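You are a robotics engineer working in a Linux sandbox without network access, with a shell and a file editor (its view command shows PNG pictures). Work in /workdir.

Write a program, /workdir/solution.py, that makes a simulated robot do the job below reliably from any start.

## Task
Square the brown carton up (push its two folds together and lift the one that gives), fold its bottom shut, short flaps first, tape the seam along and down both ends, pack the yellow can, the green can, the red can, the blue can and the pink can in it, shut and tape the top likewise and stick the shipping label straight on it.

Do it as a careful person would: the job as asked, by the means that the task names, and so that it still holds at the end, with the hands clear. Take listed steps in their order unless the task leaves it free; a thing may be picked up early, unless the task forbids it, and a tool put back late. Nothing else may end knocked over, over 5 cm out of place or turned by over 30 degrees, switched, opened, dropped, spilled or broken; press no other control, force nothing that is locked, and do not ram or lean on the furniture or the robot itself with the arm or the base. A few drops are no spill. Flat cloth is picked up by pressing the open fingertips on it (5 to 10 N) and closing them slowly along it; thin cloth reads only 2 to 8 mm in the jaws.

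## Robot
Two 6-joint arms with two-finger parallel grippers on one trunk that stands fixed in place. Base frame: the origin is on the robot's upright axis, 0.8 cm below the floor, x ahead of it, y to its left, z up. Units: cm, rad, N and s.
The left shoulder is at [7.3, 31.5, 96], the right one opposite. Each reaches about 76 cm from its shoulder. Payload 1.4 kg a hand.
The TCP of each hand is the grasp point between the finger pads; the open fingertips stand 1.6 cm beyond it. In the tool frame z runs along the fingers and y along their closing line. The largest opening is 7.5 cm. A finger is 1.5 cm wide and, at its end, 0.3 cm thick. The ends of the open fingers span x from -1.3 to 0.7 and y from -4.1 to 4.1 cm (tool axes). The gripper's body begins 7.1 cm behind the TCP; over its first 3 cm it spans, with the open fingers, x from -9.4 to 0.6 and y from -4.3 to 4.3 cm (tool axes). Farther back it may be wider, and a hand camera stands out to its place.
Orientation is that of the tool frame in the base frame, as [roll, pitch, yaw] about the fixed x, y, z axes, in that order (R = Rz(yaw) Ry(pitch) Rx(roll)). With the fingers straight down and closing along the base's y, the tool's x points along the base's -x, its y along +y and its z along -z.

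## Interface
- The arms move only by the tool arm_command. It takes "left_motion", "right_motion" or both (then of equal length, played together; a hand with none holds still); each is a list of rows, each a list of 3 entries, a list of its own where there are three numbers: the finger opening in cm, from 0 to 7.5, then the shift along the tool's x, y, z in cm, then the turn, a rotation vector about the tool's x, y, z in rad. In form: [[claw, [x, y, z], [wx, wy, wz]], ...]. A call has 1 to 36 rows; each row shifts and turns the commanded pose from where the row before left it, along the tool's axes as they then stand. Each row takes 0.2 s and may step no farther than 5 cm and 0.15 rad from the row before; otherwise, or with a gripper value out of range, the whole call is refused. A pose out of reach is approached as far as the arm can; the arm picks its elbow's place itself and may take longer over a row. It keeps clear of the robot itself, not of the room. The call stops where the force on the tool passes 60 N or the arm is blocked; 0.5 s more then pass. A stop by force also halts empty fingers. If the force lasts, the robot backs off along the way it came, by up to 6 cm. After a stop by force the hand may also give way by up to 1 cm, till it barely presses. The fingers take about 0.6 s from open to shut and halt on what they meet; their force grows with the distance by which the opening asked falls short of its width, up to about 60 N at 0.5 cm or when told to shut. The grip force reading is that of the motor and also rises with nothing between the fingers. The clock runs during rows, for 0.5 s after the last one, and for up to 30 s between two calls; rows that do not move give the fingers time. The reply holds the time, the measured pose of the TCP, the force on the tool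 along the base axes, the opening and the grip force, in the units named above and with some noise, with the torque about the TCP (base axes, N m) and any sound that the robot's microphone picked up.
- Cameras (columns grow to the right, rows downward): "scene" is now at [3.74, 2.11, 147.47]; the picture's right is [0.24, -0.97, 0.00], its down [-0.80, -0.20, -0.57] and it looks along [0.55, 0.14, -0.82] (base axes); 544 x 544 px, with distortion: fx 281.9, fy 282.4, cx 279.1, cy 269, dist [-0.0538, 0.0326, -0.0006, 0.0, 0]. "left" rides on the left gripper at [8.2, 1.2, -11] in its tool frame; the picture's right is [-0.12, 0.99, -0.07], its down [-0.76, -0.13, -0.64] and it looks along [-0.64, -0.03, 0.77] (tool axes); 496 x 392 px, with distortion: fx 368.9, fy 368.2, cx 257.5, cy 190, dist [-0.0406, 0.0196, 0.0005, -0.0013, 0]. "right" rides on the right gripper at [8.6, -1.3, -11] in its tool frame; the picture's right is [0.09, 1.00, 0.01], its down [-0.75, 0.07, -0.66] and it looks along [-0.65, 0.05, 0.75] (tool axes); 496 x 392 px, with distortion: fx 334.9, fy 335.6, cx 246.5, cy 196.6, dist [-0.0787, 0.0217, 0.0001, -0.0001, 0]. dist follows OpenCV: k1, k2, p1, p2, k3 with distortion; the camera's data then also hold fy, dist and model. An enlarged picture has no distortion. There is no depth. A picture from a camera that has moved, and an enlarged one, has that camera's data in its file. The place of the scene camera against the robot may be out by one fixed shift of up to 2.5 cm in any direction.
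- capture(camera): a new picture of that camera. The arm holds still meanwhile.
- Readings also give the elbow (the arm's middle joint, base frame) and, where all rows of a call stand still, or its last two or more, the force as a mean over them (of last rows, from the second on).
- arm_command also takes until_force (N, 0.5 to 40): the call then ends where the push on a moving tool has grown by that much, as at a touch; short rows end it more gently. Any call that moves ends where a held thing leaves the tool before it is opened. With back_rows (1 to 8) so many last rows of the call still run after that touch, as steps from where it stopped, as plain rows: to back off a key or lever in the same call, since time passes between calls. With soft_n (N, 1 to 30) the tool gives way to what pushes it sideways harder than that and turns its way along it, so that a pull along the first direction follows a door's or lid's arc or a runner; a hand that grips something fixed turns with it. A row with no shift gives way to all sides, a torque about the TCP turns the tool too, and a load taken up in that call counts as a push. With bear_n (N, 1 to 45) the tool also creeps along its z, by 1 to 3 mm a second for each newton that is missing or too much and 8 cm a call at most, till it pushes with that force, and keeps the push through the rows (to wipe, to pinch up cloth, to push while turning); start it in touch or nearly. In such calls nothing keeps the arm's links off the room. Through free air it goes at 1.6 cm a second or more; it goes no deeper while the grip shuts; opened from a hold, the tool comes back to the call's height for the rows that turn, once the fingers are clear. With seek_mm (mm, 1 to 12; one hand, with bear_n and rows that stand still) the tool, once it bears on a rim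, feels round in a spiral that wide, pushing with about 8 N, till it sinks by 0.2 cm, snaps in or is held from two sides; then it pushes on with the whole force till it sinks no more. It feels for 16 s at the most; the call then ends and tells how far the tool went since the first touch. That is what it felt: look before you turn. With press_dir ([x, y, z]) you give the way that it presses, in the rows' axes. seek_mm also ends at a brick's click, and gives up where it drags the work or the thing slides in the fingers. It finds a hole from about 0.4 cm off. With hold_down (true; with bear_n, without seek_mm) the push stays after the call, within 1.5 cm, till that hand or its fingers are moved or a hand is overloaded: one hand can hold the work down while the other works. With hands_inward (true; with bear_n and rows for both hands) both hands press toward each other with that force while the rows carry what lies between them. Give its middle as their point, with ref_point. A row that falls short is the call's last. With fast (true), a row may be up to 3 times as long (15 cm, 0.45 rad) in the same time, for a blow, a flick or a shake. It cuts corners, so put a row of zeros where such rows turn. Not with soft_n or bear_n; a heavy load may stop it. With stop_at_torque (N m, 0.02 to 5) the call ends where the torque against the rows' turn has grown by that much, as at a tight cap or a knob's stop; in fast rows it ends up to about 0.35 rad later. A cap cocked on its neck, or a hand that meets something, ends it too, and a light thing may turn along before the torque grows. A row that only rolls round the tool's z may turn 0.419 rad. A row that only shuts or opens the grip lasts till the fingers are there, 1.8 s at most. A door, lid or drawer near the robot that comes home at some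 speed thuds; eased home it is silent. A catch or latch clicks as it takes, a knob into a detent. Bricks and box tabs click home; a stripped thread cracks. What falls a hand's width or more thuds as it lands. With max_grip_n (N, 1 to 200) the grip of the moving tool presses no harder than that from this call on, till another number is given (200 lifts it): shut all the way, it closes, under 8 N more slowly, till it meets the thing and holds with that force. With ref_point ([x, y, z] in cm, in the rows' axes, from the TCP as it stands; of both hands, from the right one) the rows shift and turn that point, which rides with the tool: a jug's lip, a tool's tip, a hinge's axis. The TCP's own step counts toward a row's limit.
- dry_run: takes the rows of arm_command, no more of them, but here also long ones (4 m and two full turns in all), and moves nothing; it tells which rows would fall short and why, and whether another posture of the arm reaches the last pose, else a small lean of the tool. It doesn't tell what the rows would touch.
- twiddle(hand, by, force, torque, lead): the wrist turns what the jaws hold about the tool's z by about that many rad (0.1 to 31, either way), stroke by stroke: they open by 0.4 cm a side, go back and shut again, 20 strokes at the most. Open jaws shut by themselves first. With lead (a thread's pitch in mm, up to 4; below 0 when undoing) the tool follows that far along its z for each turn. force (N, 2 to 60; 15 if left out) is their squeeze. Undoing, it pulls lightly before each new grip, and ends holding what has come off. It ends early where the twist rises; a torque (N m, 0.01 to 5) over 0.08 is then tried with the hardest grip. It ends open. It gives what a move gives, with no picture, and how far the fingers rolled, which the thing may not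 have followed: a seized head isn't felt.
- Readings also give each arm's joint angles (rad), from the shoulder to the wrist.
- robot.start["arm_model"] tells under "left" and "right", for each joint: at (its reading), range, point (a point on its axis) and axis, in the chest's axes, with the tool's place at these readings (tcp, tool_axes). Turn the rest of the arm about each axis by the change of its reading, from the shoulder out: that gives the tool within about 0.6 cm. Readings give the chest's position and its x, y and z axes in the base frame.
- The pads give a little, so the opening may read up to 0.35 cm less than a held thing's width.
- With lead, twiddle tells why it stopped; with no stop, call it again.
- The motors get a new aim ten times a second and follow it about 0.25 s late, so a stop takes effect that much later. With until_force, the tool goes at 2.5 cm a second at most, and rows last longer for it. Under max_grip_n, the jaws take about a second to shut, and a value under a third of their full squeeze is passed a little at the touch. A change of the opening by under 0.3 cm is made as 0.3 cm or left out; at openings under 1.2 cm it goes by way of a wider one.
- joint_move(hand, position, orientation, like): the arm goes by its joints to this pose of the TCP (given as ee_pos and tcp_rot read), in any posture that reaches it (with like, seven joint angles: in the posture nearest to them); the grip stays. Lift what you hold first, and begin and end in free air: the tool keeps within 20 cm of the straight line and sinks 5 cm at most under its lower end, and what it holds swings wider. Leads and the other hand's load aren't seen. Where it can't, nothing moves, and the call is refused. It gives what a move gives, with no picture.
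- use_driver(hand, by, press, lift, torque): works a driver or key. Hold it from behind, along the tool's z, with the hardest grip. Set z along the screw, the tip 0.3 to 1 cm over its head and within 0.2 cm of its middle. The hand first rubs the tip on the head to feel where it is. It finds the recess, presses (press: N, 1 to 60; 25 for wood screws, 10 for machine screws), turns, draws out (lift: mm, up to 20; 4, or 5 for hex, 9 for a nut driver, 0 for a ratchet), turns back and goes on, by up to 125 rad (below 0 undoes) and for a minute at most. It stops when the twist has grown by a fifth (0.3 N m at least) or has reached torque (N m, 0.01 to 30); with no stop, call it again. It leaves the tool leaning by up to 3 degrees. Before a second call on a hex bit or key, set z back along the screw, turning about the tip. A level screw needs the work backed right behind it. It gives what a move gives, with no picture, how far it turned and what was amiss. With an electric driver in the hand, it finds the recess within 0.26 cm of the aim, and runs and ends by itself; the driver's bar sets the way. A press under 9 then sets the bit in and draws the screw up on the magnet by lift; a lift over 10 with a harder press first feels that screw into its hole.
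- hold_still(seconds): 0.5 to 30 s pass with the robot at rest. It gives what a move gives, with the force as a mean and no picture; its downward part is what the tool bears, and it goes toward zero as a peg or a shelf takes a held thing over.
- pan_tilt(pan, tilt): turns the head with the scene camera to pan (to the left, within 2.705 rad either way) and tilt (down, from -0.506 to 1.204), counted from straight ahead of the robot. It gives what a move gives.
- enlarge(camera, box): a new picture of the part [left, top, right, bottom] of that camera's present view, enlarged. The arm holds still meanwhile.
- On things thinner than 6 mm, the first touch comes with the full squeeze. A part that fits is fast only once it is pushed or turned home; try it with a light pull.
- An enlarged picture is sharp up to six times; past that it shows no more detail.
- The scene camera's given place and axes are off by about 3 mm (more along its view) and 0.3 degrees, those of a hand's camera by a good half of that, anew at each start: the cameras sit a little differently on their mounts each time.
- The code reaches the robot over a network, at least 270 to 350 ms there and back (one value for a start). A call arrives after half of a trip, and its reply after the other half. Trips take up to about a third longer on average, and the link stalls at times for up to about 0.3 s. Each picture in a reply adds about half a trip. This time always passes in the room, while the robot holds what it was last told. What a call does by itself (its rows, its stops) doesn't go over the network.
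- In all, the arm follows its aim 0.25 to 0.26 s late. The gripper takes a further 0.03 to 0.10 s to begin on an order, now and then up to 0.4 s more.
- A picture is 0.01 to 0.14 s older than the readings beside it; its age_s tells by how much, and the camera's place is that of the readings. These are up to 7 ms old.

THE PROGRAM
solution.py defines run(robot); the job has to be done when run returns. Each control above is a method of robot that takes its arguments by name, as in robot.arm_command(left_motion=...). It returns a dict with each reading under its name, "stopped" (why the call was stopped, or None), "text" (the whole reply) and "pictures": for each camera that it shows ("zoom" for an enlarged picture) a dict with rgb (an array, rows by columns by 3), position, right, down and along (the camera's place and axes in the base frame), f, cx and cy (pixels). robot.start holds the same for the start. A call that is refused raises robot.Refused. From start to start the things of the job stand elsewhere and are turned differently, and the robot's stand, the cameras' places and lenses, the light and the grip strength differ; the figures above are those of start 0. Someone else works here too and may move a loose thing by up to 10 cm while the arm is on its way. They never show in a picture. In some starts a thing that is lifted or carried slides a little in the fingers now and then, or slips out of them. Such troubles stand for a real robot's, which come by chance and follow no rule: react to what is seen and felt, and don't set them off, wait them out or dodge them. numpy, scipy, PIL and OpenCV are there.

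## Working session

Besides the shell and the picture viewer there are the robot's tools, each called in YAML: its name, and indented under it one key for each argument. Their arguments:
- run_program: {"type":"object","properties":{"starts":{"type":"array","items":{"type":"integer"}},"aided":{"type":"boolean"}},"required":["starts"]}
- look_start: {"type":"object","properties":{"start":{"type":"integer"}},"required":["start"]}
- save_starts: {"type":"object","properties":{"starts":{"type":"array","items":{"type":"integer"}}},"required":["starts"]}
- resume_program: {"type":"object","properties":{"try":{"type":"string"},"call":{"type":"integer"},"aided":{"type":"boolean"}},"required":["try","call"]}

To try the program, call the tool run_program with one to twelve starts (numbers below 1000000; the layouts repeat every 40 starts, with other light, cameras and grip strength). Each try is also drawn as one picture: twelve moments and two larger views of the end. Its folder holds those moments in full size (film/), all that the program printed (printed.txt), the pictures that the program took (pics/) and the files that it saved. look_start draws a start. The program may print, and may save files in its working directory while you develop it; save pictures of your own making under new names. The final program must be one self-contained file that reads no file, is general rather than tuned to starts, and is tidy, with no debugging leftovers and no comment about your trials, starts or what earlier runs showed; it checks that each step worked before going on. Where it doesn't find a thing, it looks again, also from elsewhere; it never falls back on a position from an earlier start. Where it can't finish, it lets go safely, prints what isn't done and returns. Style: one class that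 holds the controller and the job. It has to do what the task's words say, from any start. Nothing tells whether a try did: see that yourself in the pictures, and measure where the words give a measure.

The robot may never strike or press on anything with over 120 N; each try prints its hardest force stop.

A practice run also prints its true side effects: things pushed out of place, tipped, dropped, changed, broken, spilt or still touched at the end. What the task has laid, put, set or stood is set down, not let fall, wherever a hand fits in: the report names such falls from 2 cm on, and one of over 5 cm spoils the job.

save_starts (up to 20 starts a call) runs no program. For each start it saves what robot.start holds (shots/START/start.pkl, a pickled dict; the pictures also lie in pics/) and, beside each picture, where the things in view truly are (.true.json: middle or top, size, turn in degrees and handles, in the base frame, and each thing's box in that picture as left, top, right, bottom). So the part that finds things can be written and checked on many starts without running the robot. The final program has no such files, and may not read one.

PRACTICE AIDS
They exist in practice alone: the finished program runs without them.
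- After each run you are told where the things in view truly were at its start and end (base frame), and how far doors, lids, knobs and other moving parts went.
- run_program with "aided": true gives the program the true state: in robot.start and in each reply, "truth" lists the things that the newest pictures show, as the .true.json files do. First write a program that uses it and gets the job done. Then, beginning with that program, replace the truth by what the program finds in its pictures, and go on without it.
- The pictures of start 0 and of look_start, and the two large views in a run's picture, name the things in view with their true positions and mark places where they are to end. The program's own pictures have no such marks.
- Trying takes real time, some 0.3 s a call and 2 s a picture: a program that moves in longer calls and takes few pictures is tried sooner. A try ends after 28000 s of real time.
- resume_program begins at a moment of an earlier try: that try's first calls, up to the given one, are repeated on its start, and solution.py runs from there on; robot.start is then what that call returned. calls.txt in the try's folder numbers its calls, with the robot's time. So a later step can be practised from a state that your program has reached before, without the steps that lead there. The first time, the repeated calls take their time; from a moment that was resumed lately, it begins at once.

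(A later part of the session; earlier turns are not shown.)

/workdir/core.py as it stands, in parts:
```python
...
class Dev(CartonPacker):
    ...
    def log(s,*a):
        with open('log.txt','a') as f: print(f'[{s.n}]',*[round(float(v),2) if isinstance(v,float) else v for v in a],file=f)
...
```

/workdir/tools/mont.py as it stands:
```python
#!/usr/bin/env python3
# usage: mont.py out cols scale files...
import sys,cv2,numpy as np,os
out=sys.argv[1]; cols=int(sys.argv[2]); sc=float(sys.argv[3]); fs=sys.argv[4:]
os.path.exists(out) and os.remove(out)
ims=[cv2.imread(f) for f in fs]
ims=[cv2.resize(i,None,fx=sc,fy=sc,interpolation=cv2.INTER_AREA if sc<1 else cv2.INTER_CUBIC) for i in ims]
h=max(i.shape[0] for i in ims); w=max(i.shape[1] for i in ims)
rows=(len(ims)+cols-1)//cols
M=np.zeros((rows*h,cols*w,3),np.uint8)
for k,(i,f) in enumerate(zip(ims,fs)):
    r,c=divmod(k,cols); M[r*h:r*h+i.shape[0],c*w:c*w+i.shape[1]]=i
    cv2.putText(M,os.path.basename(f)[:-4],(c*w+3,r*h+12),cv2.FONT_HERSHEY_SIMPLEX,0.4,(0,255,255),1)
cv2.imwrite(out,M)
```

run_program:
  starts: [41,43,44,46,49,53,51,52,54,55]
  aided: true

```text
start 41: the program ran to its end; ended at 274 s after 140 calls; force stops 0; side effects: none; picture: runs/085_start41/film.png
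truly, at the start (base frame, cm): brown carton middle [36.1, 5.3, 74.5], turned -75.0 degrees; yellow can middle [44.6, 42.0, 78.8], turned 10.0 degrees; brown carton inside top [31.3, 4.0, 82.2], turned -75.0 degrees; green can middle [54.4, 36.8, 78.8], turned 45.0 degrees; red can middle [36.0, 34.3, 78.8], turned -176.0 degrees; blue can middle [57.5, 14.4, 78.8], turned 140.0 degrees; pink can middle [21.4, 27.6, 78.8], turned -117.0 degrees; shipping label middle [55.8, -27.5, 81.9], turned -105.0 degrees; brown carton back bottom flap middle [30.9, -11.6, 75.5], turned to 0.0 degrees (shut 90.0, open 0.0); brown carton front bottom flap middle [27.0, 2.9, 74.5], turned to 0.0 degrees (shut 90.0, open 0.0); brown carton left bottom flap middle [26.6, 5.9, 75.2], turned to 0.0 degrees (shut 90.0, open 0.0); brown carton back wall middle [39.9, -9.2, 75.5], turned to 178.0 degrees (shut 90.0, open 0.0); brown carton left wall middle [35.3, 8.2, 75.2], turned to 2.0 degrees (shut 90.0, open 0.0); brown carton back top flap middle [49.0, -6.8, 75.5], turned to 0.0 degrees (shut 90.0, open 0.0); brown carton left top flap middle [44.0, 10.5, 75.2], turned to 0.0 degrees (shut 90.0, open 0.0); brown carton front top flap middle [45.1, 7.7, 74.5], turned to 0.0 degrees (shut 90.0, open 0.0)
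truly, at the end (base frame, cm): brown carton middle [42.2, 4.2, 74.5], turned -89.0 degrees; yellow can middle [44.6, 42.0, 78.8], turned 10.0 degrees; brown carton inside top [37.3, 4.2, 82.2], turned -89.0 degrees; green can middle [43.6, 51.3, 78.8], turned -16.0 degrees; red can middle [31.4, 39.4, 78.8], turned 174.0 degrees; blue can middle [33.6, 49.6, 78.8], turned 119.0 degrees; pink can middle [21.4, 27.6, 78.8], turned -117.0 degrees; shipping label middle [55.8, -27.5, 81.9], turned -105.0 degrees; brown carton back bottom flap middle [33.0, -10.4, 78.5], turned to 0.1 degrees (shut 90.0, open 0.0); brown carton right bottom flap middle [33.5, -13.7, 76.3], turned to -0.2 degrees (shut 90.0, open 0.0); brown carton back wall middle [42.4, -10.3, 78.5], turned to 166.3 degrees (shut 90.0, open 0.0); brown carton front bottom flap middle [32.9, 4.1, 74.6], turned to 0.1 degrees (shut 90.0, open 0.0); brown carton left bottom flap middle [33.2, 7.4, 76.7], turned to 0.1 degrees (shut 90.0, open 0.0); brown carton left wall middle [42.2, 7.5, 76.7], turned to 13.7 degrees (shut 90.0, open 0.0); brown carton back top flap middle [51.8, -10.2, 78.5], turned to 0.2 degrees (shut 90.0, open 0.0); brown carton front top flap middle [51.6, 4.4, 74.5], turned to -0.0 degrees (shut 90.0, open 0.0)
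truly, parts that move: brown carton back bottom flap turns from 90 (shut) to 0 (open) degrees: 0 at the start, -0.1 to 0.1 on the way, 0.1 at the end; brown carton front bottom flap turns from 90 (shut) to 0 (open) degrees: 0 at the start, 0 to 0.3 on the way, 0.1 at the end; brown carton left bottom flap turns from 90 (shut) to 0 (open) degrees: 0 at the start, 0 to 0.1 on the way, 0.1 at the end; brown carton back wall turns from 90 (shut) to 0 (open) degrees: 178 at the start, 122.9 to 178 on the way, 166.3 at the end; brown carton left wall turns from 90 (shut) to 0 (open) degrees: 2 at the start, 2 to 57.1 on the way, 13.7 at the end; brown carton back top flap turns from 90 (shut) to 0 (open) degrees: 0 at the start, 0 to 0.2 on the way, 0.2 at the end; brown carton left top flap turns from 90 (shut) to 0 (open) degrees: 0 at the start, 0 to 0.1 on the way, 0.1 at the end; brown carton front top flap turns from 90 (shut) to 0 (open) degrees: 0 at the start, 0 to 0 on the way, -0 at the end

start 43: the program ran to its end; ended at 913 s after 432 calls; force stops 0; side effects: order box right top is still touched; order gun is still touched; order box back top is still touched; picture: runs/085_start43/film.png
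truly, at the start (base frame, cm): brown carton middle [39.9, 15.5, 74.3], turned -94.0 degrees; yellow can middle [30.1, 47.1, 78.6], turned 27.0 degrees; brown carton inside top [34.9, 15.8, 82.0], turned -94.0 degrees; green can middle [57.2, 35.0, 78.6], turned -155.0 degrees; red can middle [44.7, 58.0, 78.6], turned 126.0 degrees; blue can middle [54.5, 47.5, 78.6], turned -72.0 degrees; pink can middle [40.9, 37.7, 78.6], turned -18.0 degrees; shipping label middle [64.4, -17.0, 81.6], turned -91.0 degrees; red tape gun middle [46.1, -28.9, 77.0], turned -121.0 degrees; brown carton right wall middle [38.7, -2.5, 74.6], turned to 2.0 degrees (shut 90.0, open 0.0); brown carton right top flap middle [47.7, -3.1, 74.6], turned to -0.0 degrees (shut 90.0, open 0.0); label feeder middle [67.0, -17.0, 77.9], turned -91.0 degrees; brown carton back wall middle [38.9, 0.5, 75.2], turned to 178.0 degrees (shut 90.0, open 0.0); brown carton back top flap middle [48.3, -0.1, 75.2], turned to 0.0 degrees (shut 90.0, open 0.0); brown carton back bottom flap middle [29.6, 1.1, 75.2], turned to 0.0 degrees (shut 90.0, open 0.0); brown carton left bottom flap middle [31.1, 19.1, 74.9], turned to 0.0 degrees (shut 90.0, open 0.0)
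truly, at the end (base frame, cm): brown carton middle [40.2, -6.3, 79.9], turned 165.0 degrees; yellow can middle [47.7, -3.9, 79.3], turned 50.0 degrees; green can middle [40.3, -2.0, 79.0], turned -92.0 degrees; shipping label middle [64.4, -17.0, 81.6], turned -91.0 degrees; brown carton back top flap middle [44.1, 11.0, 88.4], turned to -39.0 degrees (shut 90.0, open 0.0); brown carton back wall middle [43.5, 8.7, 79.9], turned to 92.6 degrees (shut 90.0, open 0.0); red tape gun middle [23.8, 2.6, 108.1], turned -3.0 degrees; brown carton right top flap middle [35.3, 3.1, 84.7], turned to 94.5 degrees (shut 90.0, open 0.0); brown carton right wall middle [31.5, 3.9, 79.9], turned to 87.4 degrees (shut 90.0, open 0.0); brown carton left top flap middle [49.1, -0.8, 87.1], turned to 57.5 degrees (shut 90.0, open 0.0); brown carton front bottom flap middle [41.2, -2.6, 74.3], turned to 90.0 degrees (shut 90.0, open 0.0); brown carton left wall middle [52.2, -1.5, 79.9], turned to 87.4 degrees (shut 90.0, open 0.0); brown carton left bottom flap middle [48.5, -0.7, 74.7], turned to 89.7 degrees (shut 90.0, open 0.0); brown carton front top flap middle [39.4, -9.7, 86.9], turned to -66.8 degrees (shut 90.0, open 0.0); label feeder middle [67.0, -17.0, 77.9], turned -91.0 degrees; leaflet middle [83.9, 18.4, 87.4], turned -77.0 degrees
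truly, parts that move: brown carton right wall turns from 90 (shut) to 0 (open) degrees: 2 at the start, 2 to 135 on the way, 87.4 at the end; brown carton right top flap turns from 90 (shut) to 0 (open) degrees: -0 at the start, -1.8 to 98.1 on the way, 94.5 at the end; brown carton back wall turns from 90 (shut) to 0 (open) degrees: 178 at the start, 45 to 178 on the way, 92.6 at the end; brown carton back top flap turns from 90 (shut) to 0 (open) degrees: 0 at the start, -39 to 2.3 on the way, -39 at the end; brown carton back bottom flap turns from 90 (shut) to 0 (open) degrees: 0 at the start, -13.9 to 90.3 on the way, 90 at the end; brown carton left bottom flap turns from 90 (shut) to 0 (open) degrees: 0 at the start, -0.5 to 156.7 on the way, 89.7 at the end; brown carton front bottom flap turns from 90 (shut) to 0 (open) degrees: 0 at the start, -11.3 to 90.3 on the way, 90 at the end; brown carton left wall turns from 90 (shut) to 0 (open) degrees: 2 at the start, 2 to 135 on the way, 87.4 at the end

start 44: the program ran to its end; ended at 227 s after 123 calls; force stops 0; side effects: none; picture: runs/085_start44/film.png
truly, at the start (base frame, cm): brown carton middle [44.4, 3.4, 73.3], turned -74.0 degrees; yellow can middle [65.2, 25.2, 77.4], turned 109.0 degrees; brown carton inside top [39.7, 2.0, 81.0], turned -74.0 degrees; green can middle [46.4, 25.7, 77.4], turned -167.0 degrees; red can middle [43.1, 51.0, 77.4], turned -74.0 degrees; blue can middle [43.5, 36.7, 77.4], turned 105.0 degrees; pink can middle [65.1, 2.0, 77.4], turned -148.0 degrees; shipping label middle [59.0, -32.7, 80.7], turned -112.0 degrees; red tape gun middle [36.8, -39.0, 76.1], turned -72.0 degrees; brown carton left bottom flap middle [35.0, 3.7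, 74.0], turned to 0.0 degrees (shut 90.0, open 0.0); brown carton right bottom flap middle [40.9, -16.4, 73.6], turned to -0.0 degrees (shut 90.0, open 0.0); brown carton left wall middle [43.6, 6.3, 74.0], turned to 2.0 degrees (shut 90.0, open 0.0); brown carton back bottom flap middle [39.6, -13.6, 74.2], turned to 0.0 degrees (shut 90.0, open 0.0); brown carton front bottom flap middle [35.4, 0.7, 73.3], turned to 0.0 degrees (shut 90.0, open 0.0); label feeder middle [61.4, -33.7, 76.9], turned -112.0 degrees; brown carton left top flap middle [52.2, 8.8, 74.0], turned to 0.0 degrees (shut 90.0, open 0.0)
truly, at the end (base frame, cm): brown carton middle [41.3, 4.0, 73.3], turned -83.0 degrees; yellow can middle [65.2, 25.2, 77.4], turned 109.0 degrees; brown carton inside top [36.4, 3.4, 81.0], turned -83.0 degrees; green can middle [33.5, 36.1, 77.4], turned 174.0 degrees; red can middle [43.1, 51.0, 77.4], turned -74.0 degrees; blue can middle [43.5, 36.7, 77.4], turned 105.0 degrees; pink can middle [65.1, 2.0, 77.4], turned -148.0 degrees; shipping label middle [59.0, -32.7, 80.7], turned -112.0 degrees; brown carton back bottom flap middle [33.9, -11.9, 75.7], turned to 0.5 degrees (shut 90.0, open 0.0); brown carton right bottom flap middle [34.7, -14.9, 74.3], turned to -0.2 degrees (shut 90.0, open 0.0); brown carton back wall middle [43.3, -10.7, 75.7], turned to 172.4 degrees (shut 90.0, open 0.0); brown carton front bottom flap middle [32.0, 2.8, 73.3], turned to 0.1 degrees (shut 90.0, open 0.0); brown carton left bottom flap middle [32.0, 6.0, 74.7], turned to 0.0 degrees (shut 90.0, open 0.0); brown carton left wall middle [40.9, 7.1, 74.7], turned to 7.6 degrees (shut 90.0, open 0.0); brown carton back top flap middle [52.6, -9.5, 75.7], turned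 to 0.0 degrees (shut 90.0, open 0.0); brown carton front top flap middle [50.6, 5.2, 73.3], turned to 0.1 degrees (shut 90.0, open 0.0)
truly, parts that move: brown carton left bottom flap turns from 90 (shut) to 0 (open) degrees: 0 at the start, 0 to 0 on the way, 0 at the end; brown carton right bottom flap turns from 90 (shut) to 0 (open) degrees: -0 at the start, -0.2 to -0 on the way, -0.2 at the end; brown carton left wall turns from 90 (shut) to 0 (open) degrees: 2 at the start, 2 to 27.1 on the way, 7.6 at the end; brown carton back bottom flap turns from 90 (shut) to 0 (open) degrees: 0 at the start, 0 to 0.5 on the way, 0.5 at the end; brown carton front bottom flap turns from 90 (shut) to 0 (open) degrees: 0 at the start, 0 to 0.3 on the way, 0.1 at the end; brown carton left top flap turns from 90 (shut) to 0 (open) degrees: 0 at the start, 0 to 0 on the way, -0 at the end; brown carton back wall turns from 90 (shut) to 0 (open) degrees: 178 at the start, 152.9 to 178 on the way, 172.4 at the end; brown carton front top flap turns from 90 (shut) to 0 (open) degrees: 0 at the start, 0 to 0.2 on the way, 0.1 at the end

start 46: the program ran to its end; ended at 399 s after 193 calls; force stops 0; side effects: order box back bottom is still touched; order box front bottom is still touched; picture: runs/085_start46/film.png
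truly, at the start (base frame, cm): brown carton middle [41.2, 3.6, 74.5], turned -91.0 degrees; yellow can middle [44.5, 34.1, 79.1], turned -139.0 degrees; brown carton inside top [36.2, 3.7, 82.2], turned -91.0 degrees; green can middle [62.3, 2.8, 79.1], turned 131.0 degrees; red can middle [65.9, 26.8, 79.1], turned -118.0 degrees; blue can middle [65.2, 15.8, 79.1], turned -171.0 degrees; pink can middle [29.1, 25.1, 79.1], turned -180.0 degrees; shipping label middle [57.9, -34.4, 81.9], turned -82.0 degrees; red tape gun middle [34.1, -36.6, 77.2], turned -83.0 degrees; brown carton left bottom flap middle [32.3, 6.8, 75.2], turned to 0.0 degrees (shut 90.0, open 0.0); brown carton left wall middle [41.3, 6.6, 75.2], turned to 2.0 degrees (shut 90.0, open 0.0); brown carton front bottom flap middle [31.8, 3.8, 74.5], turned to 0.0 degrees (shut 90.0, open 0.0); brown carton left top flap middle [50.3, 6.4, 75.2], turned to 0.0 degrees (shut 90.0, open 0.0); brown carton right bottom flap middle [31.8, -14.2, 74.8], turned to -0.0 degrees (shut 90.0, open 0.0); brown carton front top flap middle [50.6, 3.4, 74.5], turned to 0.0 degrees (shut 90.0, open 0.0); brown carton right wall middle [40.8, -14.4, 74.8], turned to 2.0 degrees (shut 90.0, open 0.0)
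truly, at the end (base frame, cm): brown carton middle [40.5, -1.1, 88.7], turned -18.0 degrees; yellow can middle [38.2, 42.4, 79.1], turned -178.0 degrees; brown carton inside top [42.3, 3.1, 96.6], turned -18.0 degrees; green can middle [62.3, 2.8, 79.1], turned 131.0 degrees; red can middle [65.9, 26.8, 79.1], turned -118.0 degrees; blue can middle [65.2, 15.8, 79.1], turned -171.0 degrees; pink can middle [24.2, 36.0, 79.1], turned 159.0 degrees; shipping label middle [57.9, -34.4, 81.9], turned -82.0 degrees; brown carton back bottom flap middle [45.8, 10.2, 104.2], turned to -47.1 degrees (shut 90.0, open 0.0); brown carton front bottom flap middle [39.7, -4.9, 97.2], turned to 7.0 degrees (shut 90.0, open 0.0); brown carton back wall middle [45.8, 11.6, 95.7], turned to 92.6 degrees (shut 90.0, open 0.0); brown carton right bottom flap middle [49.2, 0.6, 97.0], turned to 81.4 degrees (shut 90.0, open 0.0); brown carton left bottom flap middle [36.1, 4.9, 97.2], turned to 88.7 degrees (shut 90.0, open 0.0); brown carton right wall middle [53.3, 1.9, 91.6], turned to 87.4 degrees (shut 90.0, open 0.0); brown carton left wall middle [33.0, 8.6, 92.8], turned to 87.4 degrees (shut 90.0, open 0.0); brown carton back top flap middle [46.7, 15.7, 87.3], turned to 1.2 degrees (shut 90.0, open 0.0)
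truly, parts that move: brown carton left bottom flap turns from 90 (shut) to 0 (open) degrees: 0 at the start, -0.3 to 153 on the way, 88.7 at the end; brown carton left wall turns from 90 (shut) to 0 (open) degrees: 2 at the start, 2 to 135 on the way, 87.4 at the end; brown carton front bottom flap turns from 90 (shut) to 0 (open) degrees: 0 at the start, -15.6 to 48.7 on the way, 7 at the end; brown carton left top flap turns from 90 (shut) to 0 (open) degrees: 0 at the start, -1.1 to 0 on the way, -1.1 at the end; brown carton right bottom flap turns from 90 (shut) to 0 (open) degrees: -0 at the start, -5.2 to 152 on the way, 81.4 at the end; brown carton front top flap turns from 90 (shut) to 0 (open) degrees: 0 at the start, -0.1 to 1 on the way, 0.2 at the end; brown carton right wall turns from 90 (shut) to 0 (open) degrees: 2 at the start, 2 to 135 on the way, 87.4 at the end; brown carton back bottom flap turns from 90 (shut) to 0 (open) degrees: 0 at the start, -96.5 to 15 on the way, -47.1 at the end

start 49: the program ran to its end; ended at 366 s after 180 calls; force stops 0; side effects: none; picture: runs/085_start49/film.png
truly, at the start (base frame, cm): brown carton middle [40.6, 2.2, 73.5], turned -66.0 degrees; yellow can middle [50.9, 34.1, 77.8], turned -13.0 degrees; brown carton inside top [36.1, 0.2, 81.2], turned -66.0 degrees; green can middle [60.2, 37.1, 77.8], turned 149.0 degrees; red can middle [46.6, 18.8, 77.8], turned 171.0 degrees; blue can middle [63.8, 11.6, 77.8], turned -129.0 degrees; pink can middle [43.0, 37.8, 77.8], turned 167.0 degrees; shipping label middle [54.3, -33.4, 80.8], turned -92.0 degrees; red tape gun middle [38.8, -35.9, 76.2], turned -70.0 degrees; brown carton right bottom flap middle [39.6, -17.9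, 73.8], turned to -0.0 degrees (shut 90.0, open 0.0); label feeder middle [56.9, -33.5, 77.1], turned -92.0 degrees; brown carton back bottom flap middle [38.0, -15.3, 74.4], turned to 0.0 degrees (shut 90.0, open 0.0); brown carton back wall middle [46.6, -11.5, 74.4], turned to 178.0 degrees (shut 90.0, open 0.0)
truly, at the end (base frame, cm): brown carton middle [34.2, 0.3, 86.5], turned -91.0 degrees; yellow can middle [46.1, 50.2, 77.8], turned -63.0 degrees; brown carton inside top [41.9, 0.2, 91.4], turned -91.0 degrees; green can middle [60.2, 37.1, 77.8], turned 149.0 degrees; red can middle [36.1, 54.3, 77.8], turned 158.0 degrees; blue can middle [63.8, 11.6, 77.8], turned -129.0 degrees; pink can middle [36.2, 44.2, 77.8], turned 137.0 degrees; shipping label middle [54.3, -33.4, 80.8], turned -92.0 degrees; brown carton left bottom flap middle [41.9, 6.9, 92.7], turned to 73.0 degrees (shut 90.0, open 0.0); brown carton right bottom flap middle [42.0, -7.0, 91.6], turned to 89.9 degrees (shut 90.0, open 0.0); brown carton back bottom flap middle [49.7, -0.6, 95.8], turned to -1.8 degrees (shut 90.0, open 0.0); brown carton front bottom flap middle [34.2, 0.3, 95.9], turned to -1.5 degrees (shut 90.0, open 0.0); brown carton right wall middle [41.8, -10.8, 86.4], turned to 87.4 degrees (shut 90.0, open 0.0); brown carton left wall middle [42.1, 10.6, 86.4], turned to 87.4 degrees (shut 90.0, open 0.0); brown carton back wall middle [49.6, -0.6, 86.4], turned to 92.6 degrees (shut 90.0, open 0.0); brown carton right top flap middle [41.7, -10.8, 77.5], turned to 0.4 degrees (shut 90.0, open 0.0)
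truly, parts that move: brown carton right bottom flap turns from 90 (shut) to 0 (open) degrees: -0 at the start, -5.5 to 135.8 on the way, 89.9 at the end; brown carton back bottom flap turns from 90 (shut) to 0 (open) degrees: 0 at the start, -14.2 to 16.8 on the way, -1.8 at the end; brown carton back wall turns from 90 (shut) to 0 (open) degrees: 178 at the start, 45 to 178 on the way, 92.6 at the end; brown carton left top flap turns from 90 (shut) to 0 (open) degrees: 0 at the start, -0.2 to 0 on the way, -0.2 at the end; brown carton front top flap turns from 90 (shut) to 0 (open) degrees: 0 at the start, 0 to 1.3 on the way, 1.3 at the end; brown carton left wall turns from 90 (shut) to 0 (open) degrees: 2 at the start, 2 to 135 on the way, 87.4 at the end; brown carton back top flap turns from 90 (shut) to 0 (open) degrees: 0 at the start, 0 to 2.2 on the way, 1.5 at the end; brown carton left bottom flap turns from 90 (shut) to 0 (open) degrees: 0 at the start, 0 to 136.1 on the way, 73 at the end

start 53: the program ran to its end; ended at 340 s after 178 calls; force stops 0; side effects: none; picture: runs/085_start53/film.png
truly, at the start (base frame, cm): brown carton middle [40.1, 21.6, 74.2], turned -94.0 degrees; yellow can middle [42.9, 51.7, 78.2], turned -157.0 degrees; brown carton inside top [35.2, 22.0, 81.9], turned -94.0 degrees; green can middle [41.1, 39.0, 78.2], turned 53.0 degrees; red can middle [35.0, 47.5, 78.2], turned -71.0 degrees; blue can middle [50.2, 53.8, 78.2], turned -177.0 degrees; pink can middle [53.8, 45.3, 78.2], turned 121.0 degrees; shipping label middle [65.9, -20.9, 81.5], turned -66.0 degrees; red tape gun middle [51.1, -30.4, 76.9], turned -101.0 degrees; label feeder middle [68.3, -19.8, 77.8], turned -66.0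 degrees; brown carton back wall middle [39.0, 6.7, 75.1], turned to 178.0 degrees (shut 90.0, open 0.0); brown carton back top flap middle [48.4, 6.0, 75.1], turned to 0.0 degrees (shut 90.0, open 0.0); brown carton left bottom flap middle [31.4, 25.3, 74.8], turned to 0.0 degrees (shut 90.0, open 0.0); brown carton back bottom flap middle [29.7, 7.4, 75.1], turned to 0.0 degrees (shut 90.0, open 0.0); brown carton front bottom flap middle [30.8, 22.3, 74.2], turned to 0.0 degrees (shut 90.0, open 0.0); brown carton left wall middle [40.3, 24.6, 74.8], turned to 2.0 degrees (shut 90.0, open 0.0)
truly, at the end (base frame, cm): brown carton middle [31.0, -0.1, 87.2], turned -86.0 degrees; yellow can middle [42.9, 51.7, 78.2], turned -157.0 degrees; brown carton inside top [38.7, 0.5, 92.1], turned -86.0 degrees; green can middle [41.1, 39.0, 78.2], turned 53.0 degrees; red can middle [35.0, 47.5, 78.2], turned -71.0 degrees; blue can middle [50.2, 53.8, 78.2], turned -177.0 degrees; pink can middle [53.8, 45.3, 78.2], turned 121.0 degrees; shipping label middle [65.9, -20.9, 81.5], turned -66.0 degrees; brown carton left bottom flap middle [37.9, 10.5, 96.2], turned to -0.7 degrees (shut 90.0, open 0.0); brown carton right bottom flap middle [39.5, -10.8, 96.2], turned to 0.6 degrees (shut 90.0, open 0.0); brown carton back bottom flap middle [46.4, -0.3, 96.5], turned to -0.3 degrees (shut 90.0, open 0.0); brown carton front bottom flap middle [30.9, -0.1, 96.5], turned to -1.4 degrees (shut 90.0, open 0.0); brown carton left wall middle [37.9, 10.4, 87.2], turned to 84.3 degrees (shut 90.0, open 0.0); brown carton right wall middle [39.5, -10.9, 87.2], turned to 84.3 degrees (shut 90.0, open 0.0); brown carton back wall middle [46.4, -0.3, 87.2], turned to 95.7 degrees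 (shut 90.0, open 0.0); brown carton left top flap middle [37.9, 10.5, 78.2], turned to -0.7 degrees (shut 90.0, open 0.0)
truly, parts that move: brown carton back wall turns from 90 (shut) to 0 (open) degrees: 178 at the start, 45 to 178 on the way, 95.7 at the end; brown carton back top flap turns from 90 (shut) to 0 (open) degrees: 0 at the start, 0 to 0.1 on the way, 0.1 at the end; brown carton left bottom flap turns from 90 (shut) to 0 (open) degrees: 0 at the start, -0.9 to 5.9 on the way, -0.7 at the end; brown carton back bottom flap turns from 90 (shut) to 0 (open) degrees: 0 at the start, -12.2 to 16.9 on the way, -0.3 at the end; brown carton front bottom flap turns from 90 (shut) to 0 (open) degrees: 0 at the start, -3.2 to 0.1 on the way, -1.4 at the end; brown carton left wall turns from 90 (shut) to 0 (open) degrees: 2 at the start, 2 to 135 on the way, 84.3 at the end; brown carton left top flap turns from 90 (shut) to 0 (open) degrees: 0 at the start, -0.7 to 0 on the way, -0.7 at the end; brown carton front top flap turns from 90 (shut) to 0 (open) degrees: 0 at the start, 0 to 0 on the way, 0 at the end

start 51: the program ran to its end; ended at 830 s after 400 calls; force stops 0; side effects: order box front top is still touched; picture: runs/085_start51/film.png
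truly, at the start (base frame, cm): brown carton middle [31.3, 9.9, 73.2], turned -74.0 degrees; yellow can middle [58.6, 5.2, 77.2], turned 13.0 degrees; brown carton inside top [26.5, 8.5, 80.9], turned -74.0 degrees; green can middle [59.2, 35.5, 77.2], turned 51.0 degrees; red can middle [59.4, 19.7, 77.2], turned -120.0 degrees; blue can middle [60.9, -5.7, 77.2], turned 31.0 degrees; pink can middle [40.9, 32.3, 77.2], turned -34.0 degrees; shipping label middle [60.5, -36.2, 80.6], turned -74.0 degrees; red tape gun middle [39.1, -42.7, 75.9], turned -75.0 degrees; brown carton left wall middle [30.4, 12.8, 73.9], turned to 2.0 degrees (shut 90.0, open 0.0); brown carton left top flap middle [39.1, 15.3, 73.9], turned to 0.0 degrees (shut 90.0, open 0.0); brown carton front top flap middle [40.3, 12.5, 73.2], turned to 0.0 degrees (shut 90.0, open 0.0); brown carton left bottom flap middle [21.8, 10.2, 73.9], turned to 0.0 degrees (shut 90.0, open 0.0); brown carton front bottom flap middle [22.2, 7.2, 73.2], turned to 0.0 degrees (shut 90.0, open 0.0); brown carton back wall middle [35.4, -4.5, 74.1], turned to 178.0 degrees (shut 90.0, open 0.0); brown carton right bottom flap middle [27.6, -9.9, 73.5], turned to -0.0 degrees (shut 90.0, open 0.0)
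truly, at the end (base frame, cm): brown carton middle [42.6, -4.0, 78.8], turned 168.0 degrees; yellow can middle [49.6, -0.1, 77.9], turned 1.0 degrees; green can middle [42.8, 0.8, 77.5], turned 69.0 degrees; red can middle [35.9, 2.2, 77.9], turned -93.0 degrees; blue can middle [47.9, 6.2, 77.9], turned -101.0 degrees; pink can middle [38.8, 7.4, 77.9], turned 146.0 degrees; brown carton left top flap middle [50.6, 2.0, 84.1], turned to 87.5 degrees (shut 90.0, open 0.0); brown carton front top flap middle [42.8, -3.3, 88.1], turned to 10.6 degrees (shut 90.0, open 0.0); brown carton left wall middle [54.3, 1.4, 78.8], turned to 87.5 degrees (shut 90.0, open 0.0); brown carton back top flap middle [45.2, 11.3, 88.2], turned to -1.9 degrees (shut 90.0, open 0.0); brown carton back wall middle [45.1, 11.1, 78.8], turned to 92.5 degrees (shut 90.0, open 0.0); brown carton left bottom flap middle [50.6, 2.0, 73.6], turned to 89.7 degrees (shut 90.0, open 0.0); brown carton front bottom flap middle [43.4, -0.3, 73.2], turned to 90.0 degrees (shut 90.0, open 0.0); brown carton back bottom flap middle [44.4, 7.4, 73.2], turned to 90.0 degrees (shut 90.0, open 0.0); brown carton right top flap middle [32.5, 5.9, 87.7], turned to -13.5 degrees (shut 90.0, open 0.0); brown carton right wall middle [33.4, 5.7, 78.8], turned to 87.5 degrees (shut 90.0, open 0.0)
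truly, parts that move: brown carton left wall turns from 90 (shut) to 0 (open) degrees: 2 at the start, 2 to 135 on the way, 87.5 at the end; brown carton left top flap turns from 90 (shut) to 0 (open) degrees: 0 at the start, -1.2 to 104 on the way, 87.5 at the end; brown carton front top flap turns from 90 (shut) to 0 (open) degrees: 0 at the start, -14.2 to 10.7 on the way, 10.6 at the end; brown carton left bottom flap turns from 90 (shut) to 0 (open) degrees: 0 at the start, -0.6 to 164 on the way, 89.7 at the end; brown carton front bottom flap turns from 90 (shut) to 0 (open) degrees: 0 at the start, -13.9 to 90.5 on the way, 90 at the end; brown carton back wall turns from 90 (shut) to 0 (open) degrees: 178 at the start, 45 to 178 on the way, 92.5 at the end; brown carton right bottom flap turns from 90 (shut) to 0 (open) degrees: -0 at the start, -8 to 162.7 on the way, 89.7 at the end; brown carton back bottom flap turns from 90 (shut) to 0 (open) degrees: 0 at the start, -12.1 to 90.4 on the way, 90 at the end

start 52: the program ran to its end; ended at 186 s after 99 calls; force stops 0; side effects: none; picture: runs/085_start52/film.png
truly, at the start (base frame, cm): brown carton middle [36.4, 8.4, 74.0], turned -97.0 degrees; yellow can middle [54.5, 35.7, 77.9], turned 81.0 degrees; brown carton inside top [31.5, 9.0, 81.7], turned -97.0 degrees; green can middle [38.1, 37.9, 77.9], turned -135.0 degrees; red can middle [30.1, 40.6, 77.9], turned -71.0 degrees; blue can middle [40.4, 30.1, 77.9], turned 77.0 degrees; pink can middle [30.3, 30.3, 77.9], turned -152.0 degrees; brown carton back bottom flap middle [25.2, -5.3, 74.9], turned to 0.0 degrees (shut 90.0, open 0.0); brown carton front bottom flap middle [27.1, 9.6, 74.0], turned to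 0.0 degrees (shut 90.0, open 0.0); brown carton left bottom flap middle [27.8, 12.5, 74.7], turned to 0.0 degrees (shut 90.0, open 0.0); brown carton back wall middle [34.5, -6.5, 74.9], turned to 178.0 degrees (shut 90.0, open 0.0); brown carton left wall middle [36.8, 11.4, 74.7], turned to 2.0 degrees (shut 90.0, open 0.0); brown carton back top flap middle [43.8, -7.6, 74.9], turned to 0.0 degrees (shut 90.0, open 0.0); brown carton front top flap middle [45.7, 7.2, 74.0], turned to 0.0 degrees (shut 90.0, open 0.0); brown carton left top flap middle [45.7, 10.3, 74.7], turned to 0.0 degrees (shut 90.0, open 0.0); leaflet middle [68.9, 9.0, 87.1], turned -82.0 degrees
truly, at the end (base frame, cm): brown carton middle [36.4, 8.4, 74.0], turned -97.0 degrees; yellow can middle [47.9, 41.9, 77.9], turned 11.0 degrees; brown carton inside top [31.5, 9.0, 81.7], turned -97.0 degrees; green can middle [38.1, 37.9, 77.9], turned -135.0 degrees; red can middle [30.1, 40.6, 77.9], turned -71.0 degrees; blue can middle [40.4, 30.1, 77.9], turned 77.0 degrees; pink can middle [30.2, 30.5, 77.9], turned -151.0 degrees; shipping label middle [55.4, -33.8, 81.3], turned -89.0 degrees; brown carton left bottom flap middle [27.8, 12.5, 74.7], turned to 0.0 degrees (shut 90.0, open 0.0); brown carton left wall middle [36.8, 11.4, 74.7], turned to 2.0 degrees (shut 90.0, open 0.0); brown carton front bottom flap middle [27.1, 9.6, 74.0], turned to 0.0 degrees (shut 90.0, open 0.0); brown carton left top flap middle [45.7, 10.3, 74.7], turned to 0.0 degrees (shut 90.0, open 0.0); brown carton front top flap middle [45.7, 7.2, 74.0], turned to 0.0 degrees (shut 90.0, open 0.0); red tape gun middle [32.2, -35.5, 76.7], turned -82.0 degrees; brown carton back bottom flap middle [25.2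, -5.3, 74.9], turned to 0.0 degrees (shut 90.0, open 0.0); brown carton back wall middle [34.5, -6.5, 74.9], turned to 178.0 degrees (shut 90.0, open 0.0)
truly, parts that move: brown carton back bottom flap turns from 90 (shut) to 0 (open) degrees: 0 at the start, 0 to 0 on the way, 0 at the end; brown carton front bottom flap turns from 90 (shut) to 0 (open) degrees: 0 at the start, 0 to 0 on the way, 0 at the end; brown carton left bottom flap turns from 90 (shut) to 0 (open) degrees: 0 at the start, 0 to 0 on the way, 0 at the end; brown carton back wall turns from 90 (shut) to 0 (open) degrees: 178 at the start, 178 to 178 on the way, 178 at the end; brown carton left wall turns from 90 (shut) to 0 (open) degrees: 2 at the start, 2 to 2 on the way, 2 at the end; brown carton back top flap turns from 90 (shut) to 0 (open) degrees: 0 at the start, 0 to 0 on the way, 0 at the end; brown carton front top flap turns from 90 (shut) to 0 (open) degrees: 0 at the start, 0 to 0 on the way, 0 at the end; brown carton left top flap turns from 90 (shut) to 0 (open) degrees: 0 at the start, 0 to 0 on the way, 0 at the end

start 54: the program ran to its end; ended at 406 s after 200 calls; force stops 0; side effects: order box back bottom is still touched; order box front bottom is still touched; picture: runs/085_start54/film.png
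truly, at the start (base frame, cm): brown carton middle [49.0, 7.0, 75.0], turned -85.0 degrees; yellow can middle [49.8, 36.6, 79.2], turned 68.0 degrees; brown carton inside top [44.1, 6.6, 82.7], turned -85.0 degrees; green can middle [34.9, 44.8, 79.2], turned -22.0 degrees; red can middle [54.7, 22.9, 79.2], turned -141.0 degrees; blue can middle [22.3, 40.4, 79.2], turned -94.0 degrees; pink can middle [31.1, 25.6, 79.2], turned 150.0 degrees; shipping label middle [50.2, -36.9, 82.3], turned -90.0 degrees; red tape gun middle [33.2, -34.5, 77.7], turned -94.0 degrees; label feeder middle [52.8, -36.9, 78.6], turned -90.0 degrees; brown carton left bottom flap middle [39.8, 9.2, 75.6], turned to 0.0 degrees (shut 90.0, open 0.0); brown carton front bottom flap middle [39.7, 6.2, 75.0], turned to 0.0 degrees (shut 90.0, open 0.0); brown carton left wall middle [48.8, 10.0, 75.6], turned to 2.0 degrees (shut 90.0, open 0.0); brown carton right bottom flap middle [41.6, -11.7, 75.3], turned to -0.0 degrees (shut 90.0, open 0.0); brown carton back bottom flap middle [40.9, -8.7, 75.9], turned to 0.0 degrees (shut 90.0, open 0.0); brown carton left top flap middle [57.7, 10.7, 75.6], turned to 0.0 degrees (shut 90.0, open 0.0)
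truly, at the end (base frame, cm): brown carton middle [36.1, -6.2, 89.8], turned -18.0 degrees; yellow can middle [46.8, 42.3, 79.2], turned -2.0 degrees; brown carton inside top [38.8, 1.2, 94.4], turned -18.0 degrees; green can middle [34.9, 44.8, 79.2], turned -22.0 degrees; red can middle [41.1, 52.6, 79.2], turned 180.0 degrees; blue can middle [22.3, 40.4, 79.2], turned -94.0 degrees; shipping label middle [50.2, -36.9, 82.3], turned -90.0 degrees; brown carton back bottom flap middle [42.4, 8.9, 98.4], turned to -10.5 degrees (shut 90.0, open 0.0); brown carton front bottom flap middle [36.4, -6.8, 99.1], turned to -11.2 degrees (shut 90.0, open 0.0); brown carton left bottom flap middle [32.6, 3.0, 95.5], turned to 82.8 degrees (shut 90.0, open 0.0); brown carton back wall middle [41.6, 8.1, 89.2], turned to 93.2 degrees (shut 90.0, open 0.0); brown carton right bottom flap middle [45.8, -0.9, 95.0], turned to 79.1 degrees (shut 90.0, open 0.0); brown carton left wall middle [28.7, 4.3, 90.1], turned to 86.8 degrees (shut 90.0, open 0.0); brown carton right wall middle [49.0, -2.4, 88.9], turned to 86.8 degrees (shut 90.0, open 0.0); brown carton back top flap middle [40.9, 7.8, 79.8], turned to 1.9 degrees (shut 90.0, open 0.0); brown carton front top flap middle [35.3, -6.7, 80.5], turned to -5.5 degrees (shut 90.0, open 0.0)
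truly, parts that move: brown carton left bottom flap turns from 90 (shut) to 0 (open) degrees: 0 at the start, -0.6 to 153.9 on the way, 82.8 at the end; brown carton front bottom flap turns from 90 (shut) to 0 (open) degrees: 0 at the start, -18.6 to 19.6 on the way, -11.2 at the end; brown carton left wall turns from 90 (shut) to 0 (open) degrees: 2 at the start, 2 to 135 on the way, 86.8 at the end; brown carton right bottom flap turns from 90 (shut) to 0 (open) degrees: -0 at the start, -8.6 to 147.3 on the way, 79.1 at the end; brown carton back bottom flap turns from 90 (shut) to 0 (open) degrees: 0 at the start, -14.5 to 21.7 on the way, -10.5 at the end; brown carton left top flap turns from 90 (shut) to 0 (open) degrees: 0 at the start, -0.7 to 1.2 on the way, -0.7 at the end; brown carton right wall turns from 90 (shut) to 0 (open) degrees: 2 at the start, 2 to 135 on the way, 86.8 at the end; brown carton back wall turns from 90 (shut) to 0 (open) degrees: 178 at the start, 45 to 178 on the way, 93.2 at the end

start 55: the program ran to its end; ended at 1070 s after 492 calls; force stops 0; side effects: none; picture: runs/085_start55/film.png
truly, at the start (base frame, cm): yellow can middle [64.1, 26.9, 78.9], turned 140.0 degrees; brown carton inside top [35.1, -1.9, 82.5], turned -80.0 degrees; green can middle [34.7, 19.1, 78.9], turned 94.0 degrees; red can middle [68.6, 0.0, 78.9], turned -40.0 degrees; blue can middle [55.4, 17.2, 78.9], turned -127.0 degrees; pink can middle [64.1, 14.2, 78.9], turned 118.0 degrees; shipping label middle [67.0, -41.3, 82.2], turned -83.0 degrees; red tape gun middle [51.9, -41.2, 77.5], turned -66.0 degrees; brown carton right bottom flap middle [34.4, -20.3, 75.1], turned to -0.0 degrees (shut 90.0, open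 0.0); brown carton back bottom flap middle [33.4, -17.4, 75.7], turned to 0.0 degrees (shut 90.0, open 0.0); brown carton right wall middle [43.2, -18.7, 75.1], turned to 2.0 degrees (shut 90.0, open 0.0); brown carton back wall middle [42.7, -15.7, 75.7], turned to 178.0 degrees (shut 90.0, open 0.0)
truly, at the end (base frame, cm): brown carton middle [40.3, -4.3, 80.4], turned 176.0 degrees; shipping label middle [40.5, 0.3, 86.1], turned -94.0 degrees; red tape gun middle [50.4, -42.7, 77.5], turned -68.0 degrees
truly, parts that move: brown carton right bottom flap turns from 90 (shut) to 0 (open) degrees: -0 at the start, -8.3 to 164.2 on the way, 89.7 at the end; brown carton back bottom flap turns from 90 (shut) to 0 (open) degrees: 0 at the start, -12.8 to 90.3 on the way, 90 at the end; brown carton right wall turns from 90 (shut) to 0 (open) degrees: 2 at the start, 2 to 135 on the way, 87.4 at the end; brown carton back wall turns from 90 (shut) to 0 (open) degrees: 178 at the start, 45 to 178 on the way, 92.6 at the end; brown carton left top flap turns from 90 (shut) to 0 (open) degrees: 0 at the start, -1.3 to 102.4 on the way, 89.9 at the end; brown carton front top flap turns from 90 (shut) to 0 (open) degrees: 0 at the start, -13.4 to 90.3 on the way, 90.2 at the end; brown carton left wall turns from 90 (shut) to 0 (open) degrees: 2 at the start, 2 to 135 on the way, 87.4 at the end; brown carton back top flap turns from 90 (shut) to 0 (open) degrees: 0 at the start, -13.2 to 90.3 on the way, 90.2 at the end
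```

```bash
cd /workdir; cat > tools/lg.sh <<'E'
#!/bin/bash
# lg.sh run start from [to] : compact log between call numbers
awk -v a=${3:-0} -v b=${4:-9999} '{n=substr($1,2)+0} n>=a&&n<=b' /workdir/runs/$(printf %03d $((10#$1)))_start$2/log.txt | grep -v -e TRUE -e tips | sed -E "s/np.float64\(([-0-9]*\.[0-9]{2})[0-9e-]*\)/\1/g; s/  +/ /g; s/\[ /[/g; s/ \]/]/g; s/\.([] ])/\1/g; s/\('[a-z]', .*//; s/FAILED.*\| (self[^|]*\|)?[^|]*\|/FAILED/; s/CHECKPOINT/CP/" | cut -c1-${W:-170}
E
chmod +x tools/lg.sh; for n in 41 43 44 46 49 51 52 53 54 55; do echo -n "$n: "; tools/lg.sh 85 $n | grep FAILED || echo; done; for n in 41 44; do echo == $n; tools/lg.sh 85 $n 88 | grep -v gripped; done; for n in 43 46 49 51 53 54 55; do echo == $n; tools/lg.sh 85 $n 88 | grep -E "slid|pushed|room|level"|grep -v CP; done
```

```text
41: [140] FAILED RuntimeError: a move failed: out of reach
43: [432] FAILED RuntimeError: the tape was not cut
44: [123] FAILED RuntimeError: a move failed: out of reach
46: [193] FAILED RuntimeError: the long flaps are not creased
49: [180] FAILED RuntimeError: the short flaps do not stay down
51: [400] FAILED RuntimeError: a move failed: out of reach
52: [99] FAILED RuntimeError: a move failed: stopped in row 4 (left hand): the held thing left the tool; the commanded pose is now the measured one
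53: [178] FAILED RuntimeError: the carton does not stay square
54: [200] FAILED RuntimeError: the long flaps are not creased
55: 
== 41
[115] carton [36.06 5.28 74.3] -75 2.0 [0 0 0 0]
[116] pressed | l [34.3 10.6 75.1] lag [-0.3 -0 -0] F [0 0 -6] w 0.0 | r [41.1 -14.4 75.3] lag [-0.2 0.2 0.2] F [0 -0 -9] w 0.0
[117] slid | l [43.1 16.9 74.9] lag [-3.5 -2.5 -0.3] F [5 5 -9] w 0.0 | r [40.1 -10.2 75.4] lag [-3.3 -3.9 0.2] F [3 5 -9] w 0.0
[118] pushed | l [47 20.5 75] lag [0.4 1 -0.2] F [5 3 -6] w 0.0 | r [42.7 -6.6 75.4] lag [-0.8 -0.2 0.2] F [5 6 -9] w 0.0
[120] carton [44 12.38 74.3] -96 2.0 [0 0 0 0]
[120] room 1.75 2.75
[120] CP room t 225.3
[123] carton [44 12.38 74.3] -96 2.0 [0 0 0 0]
[124] level {'left': -0.00, 'right': -0.11}
[127] lifted | l [44.9 22.4 74.5] lag [-0.3 -0.5 0.2] F [-2 -16 -2] w 0.0 | r [41.2 -12.4 78.4] lag [-0.3 -0.5 -0.4] F [2 20 -4] w 0.0
[128] carton [44.2 13.18 75.3] -96 2.0 [0 0 0 0]
[130] lifted | l [43.3 18.1 77.2] lag [-2.1 -5.6 1.9] F [2 -4 1] w 0.0 | r [41.4 -6.2 82.9] lag [-0.3 4.9 3.1] F [2 4 -4] w 0.0
[131] carton [42.73 8.03 77.2] -92 57.1 [0 0 0 0]
[132] 104 | l [42.3 18.3 76.5] lag [-0.7 -0.3 -0.7] F [0 -1 0] w 0.0 | r [42 1.8 90.3] lag [-0.5 0.4 -1.3] F [0 1 0] w 0.0
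[137] carton [42.23 4.29 74.3] -89 13.7 [0 0 0 0]
[137] CP opened t 263.0
[139] TEXT right hand out of reach, approached as far as the arm can: row 25 (row 25: the arm would meet the robot's body; short by 2.7 cm and 0.07 rad)
[140] FAILED RuntimeError: a move failed: out of reach
[140] CP end t 273.6
== 44
[98] carton [44.44 3.36 73.1] -74 2.0 [0 0 0 0]
[99] pressed | l [38.5 7.4 74] lag [-0.1 0 0.1] F [0 -0 -7] w 0.0 | r [45.6 -17.5 74.4] lag [-0.2 0.1 0.5] F [0 0 -9] w 0.0
[100] slid | l [37.7 9.5 74.1] lag [2.2 -2 0.1] F [-3 3 -4] w 0.0 | r [39.9 -15.4 74.5] lag [4.4 -0.9 0.5] F [-6 3 -6] w 0.0
[101] pushed | l [35.9 11.3 74] lag [0.4 -0.2 0] F [-3 3 -6] w 0.0 | r [35.8 -13.9 74.4] lag [0.3 0.6 0.4] F [-6 2 -8] w 0.0
[103] carton [41.03 5.47 73.1] -88 2.0 [0 0 0 0]
[103] room 0.53 1.51
[103] CP room t 180.0
[106] carton [41.03 5.47 73.1] -88 2.0 [0 0 0 0]
[107] level {'left': 0.08, 'right': 0.12}
[110] lifted | l [40.6 15.6 73.4] lag [-0.1 -0.5 0.2] F [0 -16 -3] w 0.0 | r [41.7 -19.5 77.5] lag [-0.2 -0.5 -0.3] F [-1 20 -4] w 0.0
[111] carton [41.13 6.47 74.2] -88 2.0 [0 0 0 0]
[113] lifted | l [40 16 73.9] lag [-0.8 -1 -0.3] F [2 -17 0] w 0.0 | r [42 -17.7 79.6] lag [-0 0.2 0.6] F [-1 22 -4] w 0.0
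[114] carton [40.92 6.24 73.2] -86 27.1 [0 0 0 0]
[115] 104 | l [39.7 15.5 73.3] lag [-0.4 -1.3 0] F [-0 2 -1] w 0.0 | r [41.3 -0.2 86.7] lag [-0.1 0.1 -1.2] F [-0 1 1] w 0.0
[120] carton [41.39 4 73.1] -83 8.4 [0 0 0 0]
[120] CP opened t 216.2
[122] TEXT right hand out of reach, approached as far as the arm can: row 25 (row 25: the arm would meet the robot's body; short by 0.6 cm and 0.0 rad)
[123] FAILED RuntimeError: a move failed: out of reach
[123] CP end t 226.9
== 43
[110] slid | l [37.2 18.4 75] lag [-0.6 2.1 0.1] F [0 -4 -8] w 0.0 | r [32.6 -7.1 75.3] lag [1.6 1.7 0.4] F [-2 -2 -7] w 0.0
[111] pushed | l [37.4 16.6 75] lag [-0.3 0.3 0.1] F [0 -4 -9] w 0.0 | r [31.3 -8.6 75.3] lag [0.3 0.2 0.4] F [-2 -2 -8] w 0.0
[113] room 0.7 0.88
[117] level {'left': 0.24, 'right': 0.08}
== 46
[107] slid | l [37.8 15.5 75.2] lag [0.3 -2 0.1] F [0 4 -7] w 0.0 | r [36.9 -10.5 75.6] lag [-0.6 -2 0.5] F [0 3 -10] w 0.0
[108] pushed | l [37.8 17.1 75.2] lag [0.3 -0.4 0.1] F [0 5 -6] w 0.0 | r [37 -9 75.6] lag [-0.5 -0.5 0.5] F [1 4 -11] w 0.0
[110] room 1.56 1.41
[114] level {'left': 0.09, 'right': 0.16}
== 49
[116] slid | l [38.7 14.4 74.6] lag [1.9 -4.5 0.5] F [-1 8 -6] w 0.0 | r [39.8 -11.4 74.8] lag [-0.3 -4.6 0.7] F [-1 7 -12] w 0.0
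[117] pushed | l [36.7 19.9 74.3] lag [-0.2 1 0.2] F [-1 6 -6] w 0.0 | r [39.9 -6.9 74.9] lag [-0.1 -0 0.8] F [-0 8 -12] w 0.0
[119] room 1.5 1.61
[123] level {'left': 0.26, 'right': 0.44}
== 51
[116] slid | l [43 9 73.9] lag [-1.8 1.5 0.1] F [2 -2 -9] w 0.0 | r [44.3 -17 74.4] lag [-0.5 1.5 0.6] F [1 -3 -9] w 0.0
[117] pushed | l [44.1 7.9 73.9] lag [-0.6 0.4 0.1] F [3 -2 -9] w 0.0 | r [44.6 -18 74.3] lag [-0.2 0.5 0.5] F [2 -4 -9] w 0.0
[119] room 1.53 0.68
[123] level {'left': 0.16, 'right': 0.29}
== 53
[91] slid | l [36.8 13.4 75] lag [-0.7 3 0.2] F [-0 -5 -8] w 0.0 | r [30.6 -14.1 74] lag [-0.1 0.6 -0.8] F [-0 -2 1] w 0.0
[92] pushed | l [36.8 10.4 75] lag [-0.6 0.1 0.2] F [1 -5 -10] w 0.0 | r [30.2 -14.9 74] lag [-0.5 -0.1 -0.8] F [0 -2 0] w 0.0
[94] room 0.23 10.2
[99] slid | l [36.6 14.6 74.9] lag [-0.6 2.2 0.1] F [0 -4 -9] w 0.0 | r [32.3 -10.3 75.2] lag [1.9 2.4 0.4] F [-1 -3 -7] w 0.0
[100] pushed | l [37.4 12.4 75] lag [0.2 -0.1 0.2] F [0 -4 -10] w 0.0 | r [30.5 -12.4 75.1] lag [0.1 0.2 0.3] F [-1 -3 -8] w 0.0
[102] room 1.91 3.85
[107] slid | l [36.8 12.8 74.8] lag [-0.2 2.4 0] F [-1 -4 -8] w 0.0 | r [31.6 -12.3 75.2] lag [1.3 2.4 0.4] F [-0 -4 -8] w 0.0
[108] pushed | l [36.6 10.8 74.9] lag [-0.5 0.4 0.1] F [0 -5 -8] w 0.0 | r [31 -14.3 75.2] lag [0.6 0.4 0.4] F [-1 -4 -9] w 0.0
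[110] room 1.72 3.24
[114] level {'left': 0.05, 'right': 0.10}
== 54
[117] slid | l [41.2 14.6 75.6] lag [1.7 -0.9 -0] F [-2 1 -5] w 0.0 | r [41.3 -11.3 75.8] lag [1.8 -0.8 0.2] F [-3 2 -6] w 0.0
[118] pushed | l [39.6 15.6 75.6] lag [0.1 0.1 -0] F [-2 1 -5] w 0.0 | r [39.2 -10.4 75.8] lag [-0.3 0.1 0.2] F [-3 2 -7] w 0.0
[120] room 1.22 0.82
[124] level {'left': 0.06, 'right': -0.21}
== 55
[107] slid | l [39.3 11.5 75.6] lag [-0.1 -1.4 0.2] F [1 3 -7] w 0.0 | r [41.5 -14.2 75.7] lag [-1.1 -1.3 0.3] F [1 2 -10] w 0.0
[108] pushed | l [39.7 12.7 75.5] lag [0.3 -0.2 0.1] F [0 3 -6] w 0.0 | r [41.9 -13 75.8] lag [-0.6 -0.2 0.4] F [2 3 -10] w 0.0
[110] room 1.28 0.91
[114] level {'left': 0.15, 'right': 0.03}
```

```bash
cd /workdir; rm -f /tmp/m.jpg; cd runs; python3 ../tools/mont.py /tmp/m.jpg 3 0.8 085_start44/p111z.jpg 085_start44/p114z.jpg 085_start44/p116z.jpg 085_start41/p128z.jpg 085_start41/p131z.jpg 085_start41/p133z.jpg; cd ..; for n in 43 46 49 51 53 54 55; do tools/lg.sh 85 $n 88 | grep -A1 -E "lifted" | head -2| sed 's/w 0.0//g'; done
```

```text
[120] lifted | l [42.3 20.4 74.5] lag [-0.3 -0.4 0.2] F [-4 -16 -2]  | r [34.4 -13.5 78.6] lag [-0.3 -0.2 -0.2] F [5 19 -3] 
[121] carton [40.3 10.29 74.1] -103 16.0 [0 0 0 0]
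[117] lifted | l [42.5 21.1 74.6] lag [-0.3 -0.5 0.2] F [-1 -16 -2]  | r [41.7 -13.7 78.9] lag [0.1 -0.3 -0.2] F [0 19 -4] 
[118] carton [42.73 11.83 75.4] -92 2.0 [0 0 0 0]
[126] lifted | l [41.5 22.9 73.8] lag [-0.2 -0.5 0.2] F [1 -16 -2]  | r [45.2 -11.1 78.5] lag [-0.1 0.4 0.1] F [-2 17 -3] 
[127] carton [42.8 12.82 73.3] -84 16.9 [0 0 0 0]
[126] lifted | l [39.1 12.3 73.4] lag [-0.2 -0.4 0.3] F [-0 -17 -4]  | r [39.9 -22.4 77.8] lag [-0.1 -0.1 -0.1] F [-1 18 -3] 
[127] carton [39.63 2.19 73] -89 17.4 [0 0 0 0]
[117] lifted | l [43.1 16.7 74.4] lag [-0.1 -0.6 0.3] F [-4 -15 -2]  | r [34.5 -16.7 79] lag [-0.1 0.1 0.2] F [5 18 -4] 
[118] carton [40.58 6.91 74] -104 17.6 [0 0 0 0]
[127] lifted | l [44.7 19.9 75] lag [0.1 -0.2 0.1] F [-1 -17 -3]  | r [44 -15 79.6] lag [0 -0.1 0.4] F [1 19 -4] 
[128] carton [44.53 9.61 74.8] -91 18.4 [0 0 0 0]
[117] lifted | l [43.2 17.5 74.9] lag [-0.2 -0.5 0.2] F [1 -16 -2]  | r [46.2 -17 79.2] lag [-0.3 -0.1 -0.1] F [-2 18 -3] 
[118] carton [44.61 7.43 74.6] -85 17.3 [0 0 0 0]
```

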